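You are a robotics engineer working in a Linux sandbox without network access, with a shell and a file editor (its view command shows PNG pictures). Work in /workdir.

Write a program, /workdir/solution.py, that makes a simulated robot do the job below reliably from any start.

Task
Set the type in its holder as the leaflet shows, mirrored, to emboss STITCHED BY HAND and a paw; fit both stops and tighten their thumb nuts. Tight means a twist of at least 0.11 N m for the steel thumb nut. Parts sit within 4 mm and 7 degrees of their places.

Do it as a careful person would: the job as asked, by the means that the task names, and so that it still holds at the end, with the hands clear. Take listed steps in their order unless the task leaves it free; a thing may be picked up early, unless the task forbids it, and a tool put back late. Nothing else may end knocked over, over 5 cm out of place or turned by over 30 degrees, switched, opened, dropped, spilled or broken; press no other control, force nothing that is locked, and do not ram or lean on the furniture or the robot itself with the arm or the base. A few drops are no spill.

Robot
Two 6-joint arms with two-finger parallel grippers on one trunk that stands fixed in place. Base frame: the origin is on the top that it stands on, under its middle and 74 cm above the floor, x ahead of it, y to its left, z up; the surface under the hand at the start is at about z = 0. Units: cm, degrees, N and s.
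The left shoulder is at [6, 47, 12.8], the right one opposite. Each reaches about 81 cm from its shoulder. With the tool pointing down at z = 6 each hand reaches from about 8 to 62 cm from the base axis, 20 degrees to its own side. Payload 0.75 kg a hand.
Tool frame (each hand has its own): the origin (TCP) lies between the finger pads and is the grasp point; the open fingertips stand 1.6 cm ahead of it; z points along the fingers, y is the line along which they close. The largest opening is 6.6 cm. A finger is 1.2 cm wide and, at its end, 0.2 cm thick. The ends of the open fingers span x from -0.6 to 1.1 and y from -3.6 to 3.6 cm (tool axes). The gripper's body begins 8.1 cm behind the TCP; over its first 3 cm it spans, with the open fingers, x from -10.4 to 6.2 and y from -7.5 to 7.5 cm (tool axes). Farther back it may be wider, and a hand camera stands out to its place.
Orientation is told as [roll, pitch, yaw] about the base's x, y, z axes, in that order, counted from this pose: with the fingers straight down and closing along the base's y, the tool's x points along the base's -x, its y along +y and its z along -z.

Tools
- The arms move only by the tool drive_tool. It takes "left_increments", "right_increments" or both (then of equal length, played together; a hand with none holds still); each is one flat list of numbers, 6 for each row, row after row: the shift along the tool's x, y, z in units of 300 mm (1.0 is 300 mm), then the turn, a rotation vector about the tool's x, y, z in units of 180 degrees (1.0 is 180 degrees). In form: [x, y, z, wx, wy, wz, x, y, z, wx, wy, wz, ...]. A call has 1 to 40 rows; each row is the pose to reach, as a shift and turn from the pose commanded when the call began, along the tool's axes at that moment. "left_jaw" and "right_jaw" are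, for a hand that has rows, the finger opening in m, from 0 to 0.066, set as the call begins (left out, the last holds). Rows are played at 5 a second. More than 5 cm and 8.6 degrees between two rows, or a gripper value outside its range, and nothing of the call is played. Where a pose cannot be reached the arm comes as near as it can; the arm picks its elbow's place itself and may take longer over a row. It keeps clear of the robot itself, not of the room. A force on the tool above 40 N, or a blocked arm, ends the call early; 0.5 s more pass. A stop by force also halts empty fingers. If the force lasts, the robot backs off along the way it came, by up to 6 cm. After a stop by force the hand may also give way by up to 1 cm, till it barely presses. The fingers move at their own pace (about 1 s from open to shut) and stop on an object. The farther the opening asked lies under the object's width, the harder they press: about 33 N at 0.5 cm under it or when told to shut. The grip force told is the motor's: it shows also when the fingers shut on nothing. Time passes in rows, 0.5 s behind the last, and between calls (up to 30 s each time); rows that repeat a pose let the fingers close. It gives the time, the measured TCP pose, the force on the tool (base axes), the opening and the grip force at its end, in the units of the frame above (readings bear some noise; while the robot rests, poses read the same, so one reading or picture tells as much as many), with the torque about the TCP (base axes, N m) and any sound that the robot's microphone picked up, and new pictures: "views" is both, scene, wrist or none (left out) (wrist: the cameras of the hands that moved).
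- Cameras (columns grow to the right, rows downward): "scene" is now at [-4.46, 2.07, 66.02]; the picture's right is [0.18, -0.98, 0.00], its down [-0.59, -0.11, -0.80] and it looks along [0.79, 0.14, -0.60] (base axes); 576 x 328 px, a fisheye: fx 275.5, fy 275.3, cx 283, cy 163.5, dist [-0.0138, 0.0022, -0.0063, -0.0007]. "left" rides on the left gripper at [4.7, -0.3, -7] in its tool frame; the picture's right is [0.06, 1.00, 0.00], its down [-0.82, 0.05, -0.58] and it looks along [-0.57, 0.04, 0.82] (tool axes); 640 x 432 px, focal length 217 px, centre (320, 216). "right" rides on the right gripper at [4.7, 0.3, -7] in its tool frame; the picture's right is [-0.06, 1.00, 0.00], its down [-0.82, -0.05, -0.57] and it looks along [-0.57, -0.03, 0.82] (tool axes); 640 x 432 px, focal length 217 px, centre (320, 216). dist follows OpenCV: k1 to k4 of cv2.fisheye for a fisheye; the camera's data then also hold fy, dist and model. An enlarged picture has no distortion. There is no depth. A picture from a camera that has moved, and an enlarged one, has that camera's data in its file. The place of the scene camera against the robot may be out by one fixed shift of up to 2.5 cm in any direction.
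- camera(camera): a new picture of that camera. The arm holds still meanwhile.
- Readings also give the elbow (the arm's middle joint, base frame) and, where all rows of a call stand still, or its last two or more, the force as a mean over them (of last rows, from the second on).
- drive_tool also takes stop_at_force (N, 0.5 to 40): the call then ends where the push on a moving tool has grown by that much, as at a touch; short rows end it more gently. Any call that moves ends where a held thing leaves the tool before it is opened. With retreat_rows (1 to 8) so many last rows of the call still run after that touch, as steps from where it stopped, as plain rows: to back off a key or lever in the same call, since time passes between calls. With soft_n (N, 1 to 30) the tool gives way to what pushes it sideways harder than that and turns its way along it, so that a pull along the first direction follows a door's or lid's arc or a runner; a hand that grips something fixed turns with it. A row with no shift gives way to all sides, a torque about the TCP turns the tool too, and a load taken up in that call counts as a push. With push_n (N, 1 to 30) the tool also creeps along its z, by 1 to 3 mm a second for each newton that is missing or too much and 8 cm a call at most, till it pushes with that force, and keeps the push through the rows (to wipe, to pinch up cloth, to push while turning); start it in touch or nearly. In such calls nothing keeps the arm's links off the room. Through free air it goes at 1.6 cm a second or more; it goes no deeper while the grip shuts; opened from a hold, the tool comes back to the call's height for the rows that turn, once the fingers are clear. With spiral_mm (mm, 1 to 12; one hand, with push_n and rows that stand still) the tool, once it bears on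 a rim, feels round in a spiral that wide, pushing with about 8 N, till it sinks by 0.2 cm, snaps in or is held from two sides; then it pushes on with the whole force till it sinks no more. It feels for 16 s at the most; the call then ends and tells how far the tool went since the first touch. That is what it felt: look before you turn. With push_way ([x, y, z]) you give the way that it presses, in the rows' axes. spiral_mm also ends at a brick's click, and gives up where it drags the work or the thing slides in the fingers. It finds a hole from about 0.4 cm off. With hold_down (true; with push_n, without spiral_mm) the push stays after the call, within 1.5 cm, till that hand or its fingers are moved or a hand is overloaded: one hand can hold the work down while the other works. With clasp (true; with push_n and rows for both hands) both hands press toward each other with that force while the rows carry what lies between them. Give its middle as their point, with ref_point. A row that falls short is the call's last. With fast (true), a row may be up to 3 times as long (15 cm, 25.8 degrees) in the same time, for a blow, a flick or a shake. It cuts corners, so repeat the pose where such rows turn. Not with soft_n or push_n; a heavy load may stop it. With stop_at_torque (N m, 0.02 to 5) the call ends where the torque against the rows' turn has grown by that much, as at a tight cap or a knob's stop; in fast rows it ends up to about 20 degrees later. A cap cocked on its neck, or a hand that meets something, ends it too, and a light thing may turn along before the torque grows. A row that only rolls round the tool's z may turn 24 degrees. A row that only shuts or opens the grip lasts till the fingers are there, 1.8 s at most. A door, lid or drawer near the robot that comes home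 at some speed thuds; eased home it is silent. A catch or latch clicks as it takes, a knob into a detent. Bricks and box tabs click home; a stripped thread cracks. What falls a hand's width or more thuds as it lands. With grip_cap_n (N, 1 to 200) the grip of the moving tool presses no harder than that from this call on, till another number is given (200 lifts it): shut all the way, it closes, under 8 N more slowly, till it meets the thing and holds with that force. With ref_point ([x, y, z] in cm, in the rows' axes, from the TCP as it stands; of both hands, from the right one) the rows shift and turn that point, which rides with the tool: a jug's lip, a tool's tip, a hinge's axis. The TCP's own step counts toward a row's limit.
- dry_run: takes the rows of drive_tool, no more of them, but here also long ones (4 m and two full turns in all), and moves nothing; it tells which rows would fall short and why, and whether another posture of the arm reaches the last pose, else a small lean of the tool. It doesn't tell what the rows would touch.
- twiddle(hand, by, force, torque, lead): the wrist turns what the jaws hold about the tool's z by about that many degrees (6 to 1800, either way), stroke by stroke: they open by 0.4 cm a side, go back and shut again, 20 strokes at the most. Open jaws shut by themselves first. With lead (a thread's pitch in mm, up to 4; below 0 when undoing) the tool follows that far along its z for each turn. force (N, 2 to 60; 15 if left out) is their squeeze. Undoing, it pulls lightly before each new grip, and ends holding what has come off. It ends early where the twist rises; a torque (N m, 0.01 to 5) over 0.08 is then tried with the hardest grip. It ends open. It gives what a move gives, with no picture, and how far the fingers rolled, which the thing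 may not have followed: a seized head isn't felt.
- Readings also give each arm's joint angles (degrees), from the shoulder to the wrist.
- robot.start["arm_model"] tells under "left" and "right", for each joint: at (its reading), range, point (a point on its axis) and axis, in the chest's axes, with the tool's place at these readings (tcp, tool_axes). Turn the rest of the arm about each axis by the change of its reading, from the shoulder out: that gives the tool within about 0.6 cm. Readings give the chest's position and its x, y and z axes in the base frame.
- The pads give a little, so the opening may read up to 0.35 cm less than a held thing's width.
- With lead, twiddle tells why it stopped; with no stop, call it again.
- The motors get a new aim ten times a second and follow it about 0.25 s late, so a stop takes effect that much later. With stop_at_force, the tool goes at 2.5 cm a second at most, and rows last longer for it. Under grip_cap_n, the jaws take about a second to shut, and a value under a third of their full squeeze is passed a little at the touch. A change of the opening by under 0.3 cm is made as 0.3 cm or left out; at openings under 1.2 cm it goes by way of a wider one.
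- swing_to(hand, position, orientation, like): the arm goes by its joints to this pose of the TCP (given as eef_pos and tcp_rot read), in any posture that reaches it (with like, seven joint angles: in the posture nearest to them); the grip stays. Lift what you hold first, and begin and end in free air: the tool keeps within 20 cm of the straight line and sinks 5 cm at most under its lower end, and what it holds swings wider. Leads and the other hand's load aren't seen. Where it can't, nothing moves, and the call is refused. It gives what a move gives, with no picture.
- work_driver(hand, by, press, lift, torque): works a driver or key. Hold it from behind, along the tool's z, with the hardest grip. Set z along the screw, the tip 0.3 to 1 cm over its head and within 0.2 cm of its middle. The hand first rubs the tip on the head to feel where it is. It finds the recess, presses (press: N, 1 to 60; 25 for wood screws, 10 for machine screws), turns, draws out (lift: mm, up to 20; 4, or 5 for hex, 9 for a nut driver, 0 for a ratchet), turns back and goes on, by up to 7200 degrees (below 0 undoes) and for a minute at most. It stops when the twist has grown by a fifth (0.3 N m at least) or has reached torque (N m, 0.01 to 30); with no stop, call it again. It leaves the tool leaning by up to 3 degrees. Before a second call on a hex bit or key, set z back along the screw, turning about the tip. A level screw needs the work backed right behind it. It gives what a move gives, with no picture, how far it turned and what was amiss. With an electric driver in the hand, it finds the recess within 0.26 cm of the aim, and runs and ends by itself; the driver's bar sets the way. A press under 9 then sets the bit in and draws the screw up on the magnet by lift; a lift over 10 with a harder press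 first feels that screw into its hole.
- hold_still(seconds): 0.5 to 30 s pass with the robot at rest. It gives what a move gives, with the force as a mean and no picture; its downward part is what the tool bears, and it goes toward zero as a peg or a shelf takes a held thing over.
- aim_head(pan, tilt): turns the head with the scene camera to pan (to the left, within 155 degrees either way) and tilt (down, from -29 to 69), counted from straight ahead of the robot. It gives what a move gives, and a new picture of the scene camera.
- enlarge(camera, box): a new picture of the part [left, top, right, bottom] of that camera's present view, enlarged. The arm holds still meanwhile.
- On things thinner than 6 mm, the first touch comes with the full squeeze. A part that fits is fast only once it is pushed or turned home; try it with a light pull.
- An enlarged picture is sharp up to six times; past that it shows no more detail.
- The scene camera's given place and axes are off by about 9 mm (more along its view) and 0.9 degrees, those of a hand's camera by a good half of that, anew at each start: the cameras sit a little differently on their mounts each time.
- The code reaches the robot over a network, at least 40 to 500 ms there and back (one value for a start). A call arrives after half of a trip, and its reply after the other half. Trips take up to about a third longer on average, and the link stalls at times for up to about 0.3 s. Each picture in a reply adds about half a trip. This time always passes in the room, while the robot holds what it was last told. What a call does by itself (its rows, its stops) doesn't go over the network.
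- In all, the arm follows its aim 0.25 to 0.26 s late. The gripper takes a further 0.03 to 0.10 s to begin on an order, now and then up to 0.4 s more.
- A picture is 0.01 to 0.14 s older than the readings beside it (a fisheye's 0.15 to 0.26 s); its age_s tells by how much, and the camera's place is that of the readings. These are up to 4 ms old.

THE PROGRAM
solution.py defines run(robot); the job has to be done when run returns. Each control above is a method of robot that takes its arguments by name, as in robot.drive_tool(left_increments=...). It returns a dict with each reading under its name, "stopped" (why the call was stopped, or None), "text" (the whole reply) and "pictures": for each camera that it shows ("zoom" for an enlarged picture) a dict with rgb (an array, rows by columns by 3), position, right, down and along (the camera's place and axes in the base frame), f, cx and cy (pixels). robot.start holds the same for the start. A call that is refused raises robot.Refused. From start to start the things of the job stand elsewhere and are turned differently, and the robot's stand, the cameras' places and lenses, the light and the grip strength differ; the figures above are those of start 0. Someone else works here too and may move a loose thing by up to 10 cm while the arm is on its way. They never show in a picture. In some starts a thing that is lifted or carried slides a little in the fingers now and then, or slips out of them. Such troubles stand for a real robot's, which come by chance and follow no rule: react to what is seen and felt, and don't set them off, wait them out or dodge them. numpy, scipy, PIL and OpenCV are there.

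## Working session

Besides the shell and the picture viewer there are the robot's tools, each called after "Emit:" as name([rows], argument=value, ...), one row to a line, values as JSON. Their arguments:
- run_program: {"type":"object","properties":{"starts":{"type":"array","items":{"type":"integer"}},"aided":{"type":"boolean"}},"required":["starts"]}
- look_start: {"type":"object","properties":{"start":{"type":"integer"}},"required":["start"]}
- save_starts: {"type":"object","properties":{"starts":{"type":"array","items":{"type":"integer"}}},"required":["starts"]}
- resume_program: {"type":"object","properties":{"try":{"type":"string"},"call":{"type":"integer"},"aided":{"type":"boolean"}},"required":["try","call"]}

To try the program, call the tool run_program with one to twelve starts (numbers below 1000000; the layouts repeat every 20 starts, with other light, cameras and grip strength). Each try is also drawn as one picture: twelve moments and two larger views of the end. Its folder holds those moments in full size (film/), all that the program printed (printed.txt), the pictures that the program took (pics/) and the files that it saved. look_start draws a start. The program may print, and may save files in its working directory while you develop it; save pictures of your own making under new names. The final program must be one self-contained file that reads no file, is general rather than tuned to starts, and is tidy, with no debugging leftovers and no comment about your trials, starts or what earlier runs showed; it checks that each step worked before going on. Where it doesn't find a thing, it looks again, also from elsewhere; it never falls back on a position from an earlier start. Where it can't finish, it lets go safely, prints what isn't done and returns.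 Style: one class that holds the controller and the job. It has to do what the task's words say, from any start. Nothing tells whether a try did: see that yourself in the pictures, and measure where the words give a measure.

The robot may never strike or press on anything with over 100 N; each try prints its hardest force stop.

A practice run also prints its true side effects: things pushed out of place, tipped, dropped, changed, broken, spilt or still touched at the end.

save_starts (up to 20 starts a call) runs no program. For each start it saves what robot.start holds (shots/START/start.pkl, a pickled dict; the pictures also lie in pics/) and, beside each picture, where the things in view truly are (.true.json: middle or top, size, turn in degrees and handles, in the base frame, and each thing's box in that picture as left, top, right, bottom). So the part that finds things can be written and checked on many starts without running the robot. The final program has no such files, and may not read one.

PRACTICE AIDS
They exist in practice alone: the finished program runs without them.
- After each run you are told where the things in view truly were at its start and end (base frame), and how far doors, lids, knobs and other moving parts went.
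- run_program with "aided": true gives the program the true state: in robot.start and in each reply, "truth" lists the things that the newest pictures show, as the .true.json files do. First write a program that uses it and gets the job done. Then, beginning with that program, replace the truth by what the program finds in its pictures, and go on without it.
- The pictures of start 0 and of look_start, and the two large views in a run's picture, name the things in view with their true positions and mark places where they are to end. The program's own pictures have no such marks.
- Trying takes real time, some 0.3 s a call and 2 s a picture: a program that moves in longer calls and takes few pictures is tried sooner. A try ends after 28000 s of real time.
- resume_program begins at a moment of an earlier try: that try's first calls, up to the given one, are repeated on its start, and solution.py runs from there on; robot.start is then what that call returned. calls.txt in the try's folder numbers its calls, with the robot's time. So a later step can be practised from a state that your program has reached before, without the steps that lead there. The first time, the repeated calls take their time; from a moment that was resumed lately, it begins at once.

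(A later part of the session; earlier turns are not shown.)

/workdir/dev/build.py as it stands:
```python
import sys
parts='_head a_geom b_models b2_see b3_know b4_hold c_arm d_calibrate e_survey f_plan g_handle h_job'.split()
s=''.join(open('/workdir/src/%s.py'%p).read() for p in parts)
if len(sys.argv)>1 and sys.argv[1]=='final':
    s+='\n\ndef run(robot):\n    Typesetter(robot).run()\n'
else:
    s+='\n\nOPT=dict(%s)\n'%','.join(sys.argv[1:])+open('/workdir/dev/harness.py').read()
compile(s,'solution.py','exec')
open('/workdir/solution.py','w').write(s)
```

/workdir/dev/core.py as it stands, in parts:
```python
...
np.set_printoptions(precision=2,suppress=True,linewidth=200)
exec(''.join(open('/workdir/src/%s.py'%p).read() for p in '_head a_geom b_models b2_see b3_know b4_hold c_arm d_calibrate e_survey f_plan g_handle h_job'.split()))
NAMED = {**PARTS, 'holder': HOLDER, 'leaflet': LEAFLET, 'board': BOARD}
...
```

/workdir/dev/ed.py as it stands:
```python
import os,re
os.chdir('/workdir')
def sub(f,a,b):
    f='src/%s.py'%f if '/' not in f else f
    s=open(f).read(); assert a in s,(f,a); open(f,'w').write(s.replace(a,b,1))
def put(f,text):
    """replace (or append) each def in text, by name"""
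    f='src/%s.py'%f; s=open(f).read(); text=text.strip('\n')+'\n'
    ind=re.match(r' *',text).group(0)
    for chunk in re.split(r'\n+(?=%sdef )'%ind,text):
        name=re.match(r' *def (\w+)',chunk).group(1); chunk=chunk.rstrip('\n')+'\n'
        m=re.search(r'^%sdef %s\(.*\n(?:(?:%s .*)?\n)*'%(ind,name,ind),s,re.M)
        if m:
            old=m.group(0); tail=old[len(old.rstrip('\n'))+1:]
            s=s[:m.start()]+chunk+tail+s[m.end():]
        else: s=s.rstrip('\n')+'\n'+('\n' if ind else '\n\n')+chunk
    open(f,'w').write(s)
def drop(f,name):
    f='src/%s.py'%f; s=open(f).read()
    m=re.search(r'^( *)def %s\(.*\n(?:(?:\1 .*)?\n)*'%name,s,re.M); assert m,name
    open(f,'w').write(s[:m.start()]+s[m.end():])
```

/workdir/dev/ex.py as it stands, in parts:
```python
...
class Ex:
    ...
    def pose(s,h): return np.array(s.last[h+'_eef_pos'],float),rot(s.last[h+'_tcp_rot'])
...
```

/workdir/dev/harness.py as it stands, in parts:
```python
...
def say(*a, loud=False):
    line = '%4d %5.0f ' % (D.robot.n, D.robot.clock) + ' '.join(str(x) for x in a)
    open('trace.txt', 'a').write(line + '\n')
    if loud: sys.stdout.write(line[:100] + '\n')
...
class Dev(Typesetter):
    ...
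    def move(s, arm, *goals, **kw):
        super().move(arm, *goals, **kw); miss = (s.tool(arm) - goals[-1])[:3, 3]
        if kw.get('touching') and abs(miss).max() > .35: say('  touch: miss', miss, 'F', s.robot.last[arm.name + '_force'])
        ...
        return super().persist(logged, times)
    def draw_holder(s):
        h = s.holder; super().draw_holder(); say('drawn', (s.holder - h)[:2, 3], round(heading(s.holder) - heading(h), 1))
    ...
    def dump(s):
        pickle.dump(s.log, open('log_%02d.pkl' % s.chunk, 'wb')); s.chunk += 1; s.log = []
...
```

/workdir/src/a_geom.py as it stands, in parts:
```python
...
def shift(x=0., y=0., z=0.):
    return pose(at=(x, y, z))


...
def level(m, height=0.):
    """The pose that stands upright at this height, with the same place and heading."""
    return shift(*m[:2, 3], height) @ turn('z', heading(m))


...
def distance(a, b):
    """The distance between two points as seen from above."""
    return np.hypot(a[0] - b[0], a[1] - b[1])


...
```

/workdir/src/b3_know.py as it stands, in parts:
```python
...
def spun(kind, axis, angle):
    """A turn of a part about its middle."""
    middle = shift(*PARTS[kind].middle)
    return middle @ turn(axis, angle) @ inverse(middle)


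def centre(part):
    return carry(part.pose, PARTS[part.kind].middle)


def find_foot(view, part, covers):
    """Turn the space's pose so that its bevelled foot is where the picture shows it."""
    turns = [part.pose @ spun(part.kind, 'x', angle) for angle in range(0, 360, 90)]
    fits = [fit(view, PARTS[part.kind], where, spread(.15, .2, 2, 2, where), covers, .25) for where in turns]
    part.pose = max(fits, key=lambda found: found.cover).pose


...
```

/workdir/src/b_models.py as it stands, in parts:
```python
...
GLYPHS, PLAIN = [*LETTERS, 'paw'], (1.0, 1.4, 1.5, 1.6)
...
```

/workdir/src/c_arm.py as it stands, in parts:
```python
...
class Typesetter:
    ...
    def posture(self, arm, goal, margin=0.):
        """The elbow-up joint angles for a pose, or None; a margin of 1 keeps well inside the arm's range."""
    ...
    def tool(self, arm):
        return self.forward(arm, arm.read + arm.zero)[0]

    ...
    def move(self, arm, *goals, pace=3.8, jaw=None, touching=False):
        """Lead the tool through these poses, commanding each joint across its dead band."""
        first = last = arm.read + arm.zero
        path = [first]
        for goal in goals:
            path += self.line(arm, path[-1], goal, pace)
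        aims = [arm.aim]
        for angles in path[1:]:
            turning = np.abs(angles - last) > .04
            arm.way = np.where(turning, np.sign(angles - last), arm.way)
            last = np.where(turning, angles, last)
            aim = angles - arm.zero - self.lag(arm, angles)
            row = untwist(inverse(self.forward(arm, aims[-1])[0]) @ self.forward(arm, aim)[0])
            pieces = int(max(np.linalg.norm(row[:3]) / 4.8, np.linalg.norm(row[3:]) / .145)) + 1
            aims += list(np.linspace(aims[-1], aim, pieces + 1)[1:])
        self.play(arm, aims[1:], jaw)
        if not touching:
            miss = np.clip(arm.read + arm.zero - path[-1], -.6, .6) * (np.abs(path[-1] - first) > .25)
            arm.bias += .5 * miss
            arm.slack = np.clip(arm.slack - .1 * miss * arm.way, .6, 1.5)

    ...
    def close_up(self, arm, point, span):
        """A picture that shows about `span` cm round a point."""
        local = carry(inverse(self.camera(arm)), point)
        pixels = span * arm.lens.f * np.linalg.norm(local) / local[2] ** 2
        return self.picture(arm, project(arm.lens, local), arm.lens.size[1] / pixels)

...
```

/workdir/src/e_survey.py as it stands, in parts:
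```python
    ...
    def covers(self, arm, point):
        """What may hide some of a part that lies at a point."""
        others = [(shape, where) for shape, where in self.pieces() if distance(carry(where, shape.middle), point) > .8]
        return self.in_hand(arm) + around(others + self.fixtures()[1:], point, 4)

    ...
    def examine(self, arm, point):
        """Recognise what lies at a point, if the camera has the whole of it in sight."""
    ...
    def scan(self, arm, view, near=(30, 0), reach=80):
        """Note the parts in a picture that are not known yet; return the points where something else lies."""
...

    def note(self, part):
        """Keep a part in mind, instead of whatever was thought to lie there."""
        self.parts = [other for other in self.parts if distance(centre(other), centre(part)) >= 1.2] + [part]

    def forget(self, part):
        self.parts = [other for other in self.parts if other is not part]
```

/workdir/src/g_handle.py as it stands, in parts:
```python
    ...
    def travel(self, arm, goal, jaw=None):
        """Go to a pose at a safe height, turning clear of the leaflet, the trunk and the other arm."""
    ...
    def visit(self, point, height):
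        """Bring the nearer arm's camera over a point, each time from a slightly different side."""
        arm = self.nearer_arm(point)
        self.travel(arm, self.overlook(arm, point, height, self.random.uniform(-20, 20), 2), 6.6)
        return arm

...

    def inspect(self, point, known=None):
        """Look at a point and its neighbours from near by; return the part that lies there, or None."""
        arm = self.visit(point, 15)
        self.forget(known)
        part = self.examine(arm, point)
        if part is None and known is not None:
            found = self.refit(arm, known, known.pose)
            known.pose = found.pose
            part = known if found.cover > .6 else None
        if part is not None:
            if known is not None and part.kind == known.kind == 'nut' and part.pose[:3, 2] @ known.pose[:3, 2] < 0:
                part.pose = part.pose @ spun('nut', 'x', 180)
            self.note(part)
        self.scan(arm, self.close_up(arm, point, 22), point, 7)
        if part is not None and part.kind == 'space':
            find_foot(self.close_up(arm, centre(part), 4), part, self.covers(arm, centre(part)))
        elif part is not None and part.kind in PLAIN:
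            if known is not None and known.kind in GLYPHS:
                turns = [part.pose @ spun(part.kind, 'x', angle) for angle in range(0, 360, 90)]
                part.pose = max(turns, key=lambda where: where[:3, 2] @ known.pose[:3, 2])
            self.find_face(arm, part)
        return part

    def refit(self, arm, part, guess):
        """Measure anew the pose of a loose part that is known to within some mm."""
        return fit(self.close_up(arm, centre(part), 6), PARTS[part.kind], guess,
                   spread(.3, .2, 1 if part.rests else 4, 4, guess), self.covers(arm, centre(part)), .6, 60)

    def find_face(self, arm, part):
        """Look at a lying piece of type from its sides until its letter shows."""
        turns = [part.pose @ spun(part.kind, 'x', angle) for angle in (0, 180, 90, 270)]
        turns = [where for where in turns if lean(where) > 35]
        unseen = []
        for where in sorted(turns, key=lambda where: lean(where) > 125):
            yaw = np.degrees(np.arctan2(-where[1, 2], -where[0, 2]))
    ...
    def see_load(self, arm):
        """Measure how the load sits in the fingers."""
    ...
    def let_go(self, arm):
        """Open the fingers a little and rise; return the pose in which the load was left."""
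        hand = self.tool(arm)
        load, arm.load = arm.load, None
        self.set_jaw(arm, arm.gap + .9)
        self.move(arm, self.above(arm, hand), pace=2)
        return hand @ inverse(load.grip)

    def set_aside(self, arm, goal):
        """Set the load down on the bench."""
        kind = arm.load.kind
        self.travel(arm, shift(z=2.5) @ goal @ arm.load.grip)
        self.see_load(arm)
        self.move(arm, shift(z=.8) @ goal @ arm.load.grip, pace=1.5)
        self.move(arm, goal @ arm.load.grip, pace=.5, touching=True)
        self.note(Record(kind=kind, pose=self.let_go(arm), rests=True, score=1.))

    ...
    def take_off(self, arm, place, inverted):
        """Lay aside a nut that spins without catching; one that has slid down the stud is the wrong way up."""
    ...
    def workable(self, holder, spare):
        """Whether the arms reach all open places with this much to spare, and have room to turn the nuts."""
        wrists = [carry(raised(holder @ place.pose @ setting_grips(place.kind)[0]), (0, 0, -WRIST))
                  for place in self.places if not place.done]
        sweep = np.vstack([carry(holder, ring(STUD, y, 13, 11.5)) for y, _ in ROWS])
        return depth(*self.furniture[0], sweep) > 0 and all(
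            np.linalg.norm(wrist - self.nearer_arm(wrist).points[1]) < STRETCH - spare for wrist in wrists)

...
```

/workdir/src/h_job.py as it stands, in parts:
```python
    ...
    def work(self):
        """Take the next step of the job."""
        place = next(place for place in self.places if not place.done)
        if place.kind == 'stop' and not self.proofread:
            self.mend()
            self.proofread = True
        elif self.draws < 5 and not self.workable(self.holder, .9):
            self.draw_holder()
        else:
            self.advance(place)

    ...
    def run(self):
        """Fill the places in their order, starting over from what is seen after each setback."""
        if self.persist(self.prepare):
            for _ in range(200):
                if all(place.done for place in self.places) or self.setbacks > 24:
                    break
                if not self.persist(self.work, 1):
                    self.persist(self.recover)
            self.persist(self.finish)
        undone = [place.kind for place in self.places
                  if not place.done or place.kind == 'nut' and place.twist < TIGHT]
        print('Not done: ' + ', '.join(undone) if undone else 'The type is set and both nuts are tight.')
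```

View /workdir/tmp/a.png

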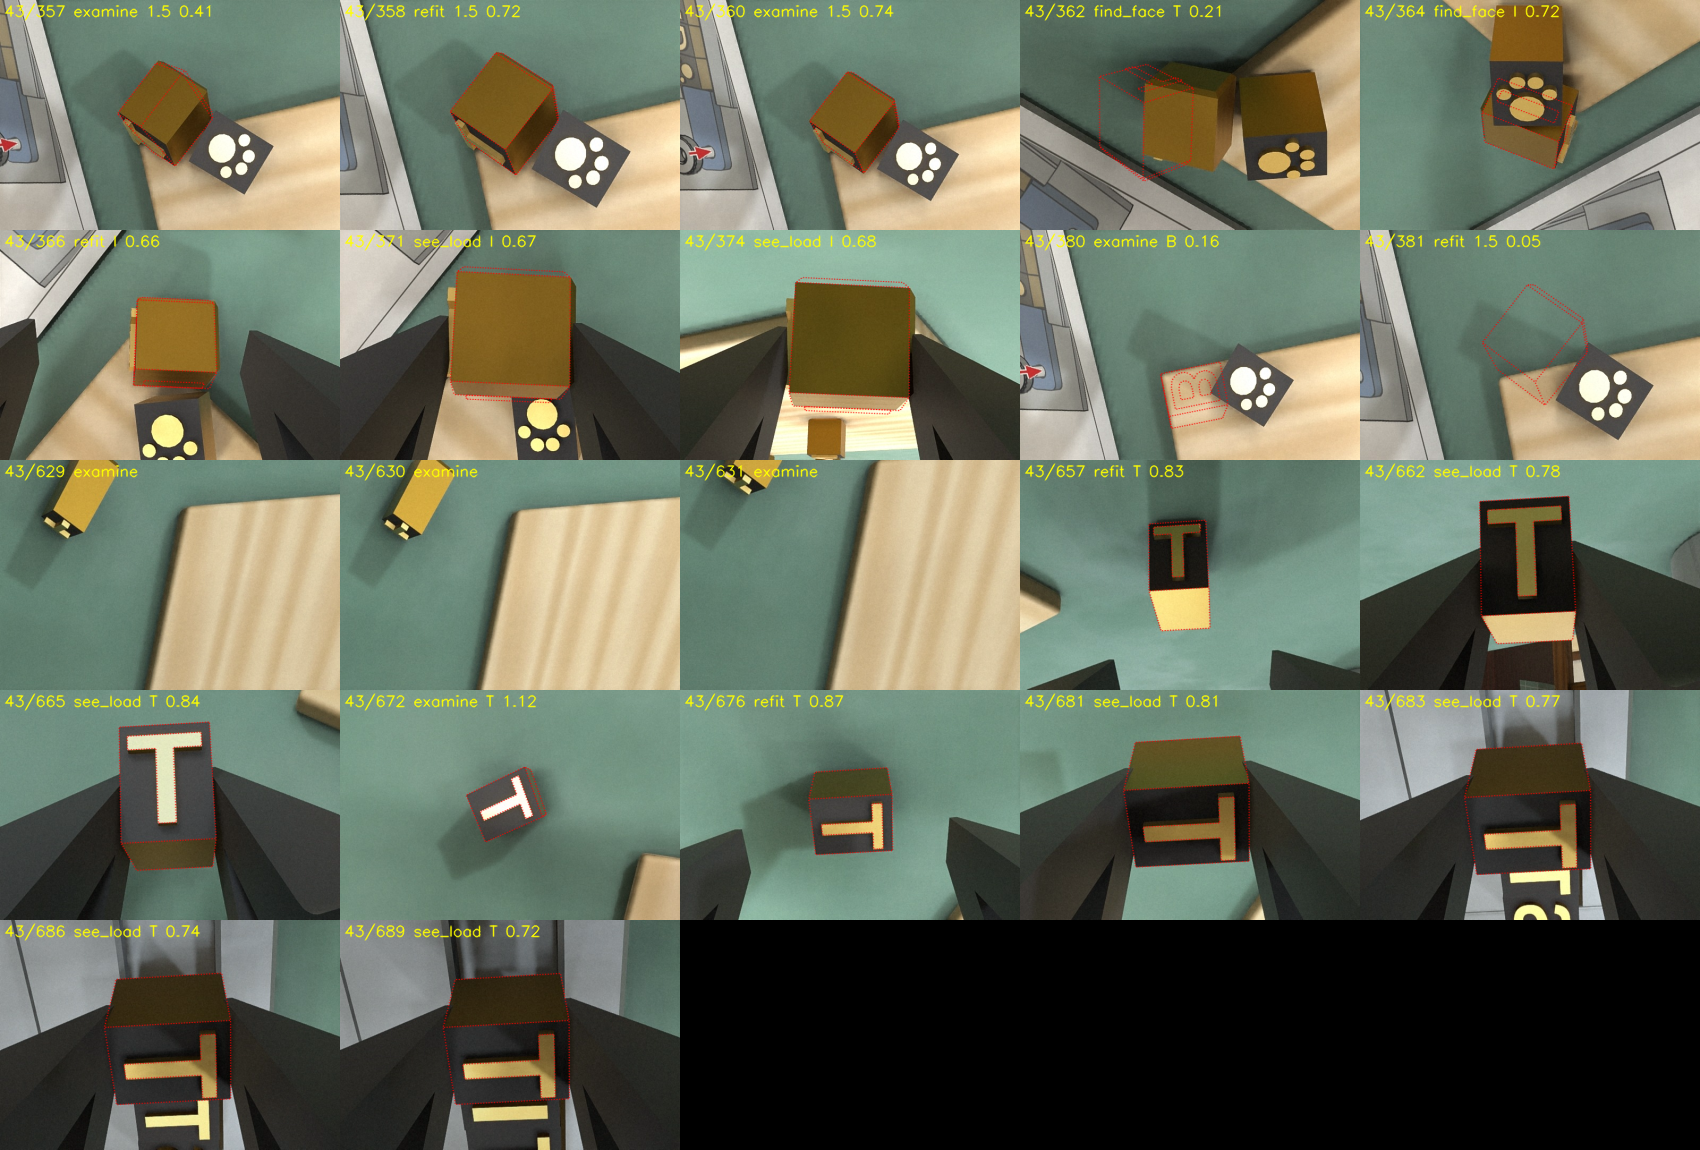

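```bash
cd /workdir && cat > dev/e1.py <<'EOF'
from ed import *
put('g_handle', '''
    def inspect(self, point, known=None):
        """Look at a point and its neighbours from near by; return the part that lies there, or None."""
        arm = self.visit(point, 15)
        part = self.examine(arm, point)
        if part is None and known is not None:
            found = self.refit(arm, known, known.pose)
            part = Record(**{**vars(known), 'pose': found.pose}) if found.cover > .6 else None
        if part is not None:
            self.note(part)
        self.forget(known)
        self.scan(arm, self.close_up(arm, point, 22), point, 7)
        if part is None:
            return None
        self.note(part)
        if part.kind == 'space':
            find_foot(self.close_up(arm, centre(part), 4), part, self.covers(arm, centre(part)))
        elif part.kind in PLAIN:
            if known is not None and known.kind in GLYPHS:
                turns = [part.pose @ spun(part.kind, 'x', angle) for angle in range(0, 360, 90)]
                part.pose = max(turns, key=lambda where: where[:3, 2] @ known.pose[:3, 2])
            self.find_face(arm, part)
        return part

    def set_aside(self, arm, goal):
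        """Set the load down on the bench, to be looked at again."""
        kind = arm.load.kind
        self.travel(arm, shift(z=2.5) @ goal @ arm.load.grip)
        self.see_load(arm)
        self.move(arm, shift(z=.8) @ goal @ arm.load.grip, pace=1.5)
        self.move(arm, goal @ arm.load.grip, pace=.5, touching=True)
        self.note(Record(kind=kind, pose=self.let_go(arm), rests=True, score=.79))
        self.leads.append(centre(self.parts[-1]))
''')
put('e_survey', '''
    def note(self, part):
        """Keep a part in mind instead of whatever was thought to lie there; a nut keeps its way up."""
        for other in [other for other in self.parts if distance(centre(other), centre(part)) < 1.2]:
            if part.kind == other.kind == 'nut' and part.pose[:3, 2] @ other.pose[:3, 2] < -.5:
                part.pose = part.pose @ spun('nut', 'x', 180)
            self.forget(other)
        self.parts.append(part)
''')
sub('h_job', "not self.workable(self.holder, .9)", "not self.workable(level(self.holder), .9)")
sub('h_job', "range(200)", "range(400)")
sub('c_arm', "arm.way, .6, 1.5)", "arm.way, .5, 2.5)")
sub('dev/harness.py', """        super().move(arm, *goals, **kw); miss =""", """        m = dict(n=s.robot.n, arm=arm.name, first=arm.read + arm.zero, aim0=arm.aim + arm.zero, way0=arm.way, bias=arm.bias.copy(), slack=arm.slack, kw=kw, goal=s.posture(arm, goals[-1]), count=len(goals), load=arm.load is not None)
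        super().move(arm, *goals, **kw); m.update(last=arm.read + arm.zero, aim=arm.aim + arm.zero, way=arm.way, miss=(s.tool(arm) - goals[-1])[:3, 3], by=sys._getframe(1).f_code.co_name)
        with open('moves.pkl', 'ab') as f: pickle.dump(m, f)
        miss =""")
sub('dev/harness.py', """    def draw_holder(s):""", """    def take_off(s, arm, place, inverted):
        say('take_off', inverted); super().take_off(arm, place, inverted)
    def draw_holder(s):""")
EOF
(cd dev && python e1.py); grep -n "score" src/e_survey.py src/h_job.py src/g_handle.py
```

```text
src/e_survey.py:52:        if part is None or part.score < .6:
src/e_survey.py:65:        doubtful = [part.pose for part in self.parts if part.score < .8]
src/e_survey.py:83:                self.note(max(rivals + [part], key=lambda one: one.score))
src/h_job.py:36:                      if all(distance(point, centre(part)) > 1.5 or part.score < .8 for part in self.parts)]
src/h_job.py:41:            part.score = min(part.score, .7)
src/h_job.py:44:            self.leads += [centre(part) for part in self.parts if part.score < .8]
src/h_job.py:51:            return lean(part.pose) / 90 + .2 * far - part.score
src/g_handle.py:81:                part.kind, part.pose, part.score = letter.kind, letter.pose, letter.score
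src/g_handle.py:171:        self.note(Record(kind=kind, pose=self.let_go(arm), rests=True, score=.79))
src/g_handle.py:247:                self.parts.append(Record(kind=other.kind, pose=self.holder @ other.found, rests=True, score=1.))
```

```bash
cd /workdir && cat > dev/e1.py <<'EOF'
from ed import *
sub('g_handle', """rests=True, score=.79))
        self.leads.append(centre(self.parts[-1]))
""", """rests=True, score=1.))
""")
sub('g_handle', "on the bench, to be looked at again.", "on the bench.")
sub('g_handle', """        self.note(part)
        if part.kind == 'space':""", """        part = min(self.parts, key=lambda other: distance(centre(other), centre(part)))
        if part.kind == 'space':""")
EOF
(cd dev && python e1.py); python dev/build.py && sed -n '/def inspect/,/return part/p' src/g_handle.py; rm -rf runs/01[1-4]_*/pics; df -h /workdir | tail -1
```

```text
    def inspect(self, point, known=None):
        """Look at a point and its neighbours from near by; return the part that lies there, or None."""
        arm = self.visit(point, 15)
        part = self.examine(arm, point)
        if part is None and known is not None:
            found = self.refit(arm, known, known.pose)
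            part = Record(**{**vars(known), 'pose': found.pose}) if found.cover > .6 else None
        if part is not None:
            self.note(part)
        self.forget(known)
        self.scan(arm, self.close_up(arm, point, 22), point, 7)
        if part is None:
            return None
        part = min(self.parts, key=lambda other: distance(centre(other), centre(part)))
        if part.kind == 'space':
            find_foot(self.close_up(arm, centre(part), 4), part, self.covers(arm, centre(part)))
        elif part.kind in PLAIN:
            if known is not None and known.kind in GLYPHS:
                turns = [part.pose @ spun(part.kind, 'x', angle) for angle in range(0, 360, 90)]
                part.pose = max(turns, key=lambda where: where[:3, 2] @ known.pose[:3, 2])
            self.find_face(arm, part)
        return part
/dev/vda        252G  2.6G   79G   4% /
```

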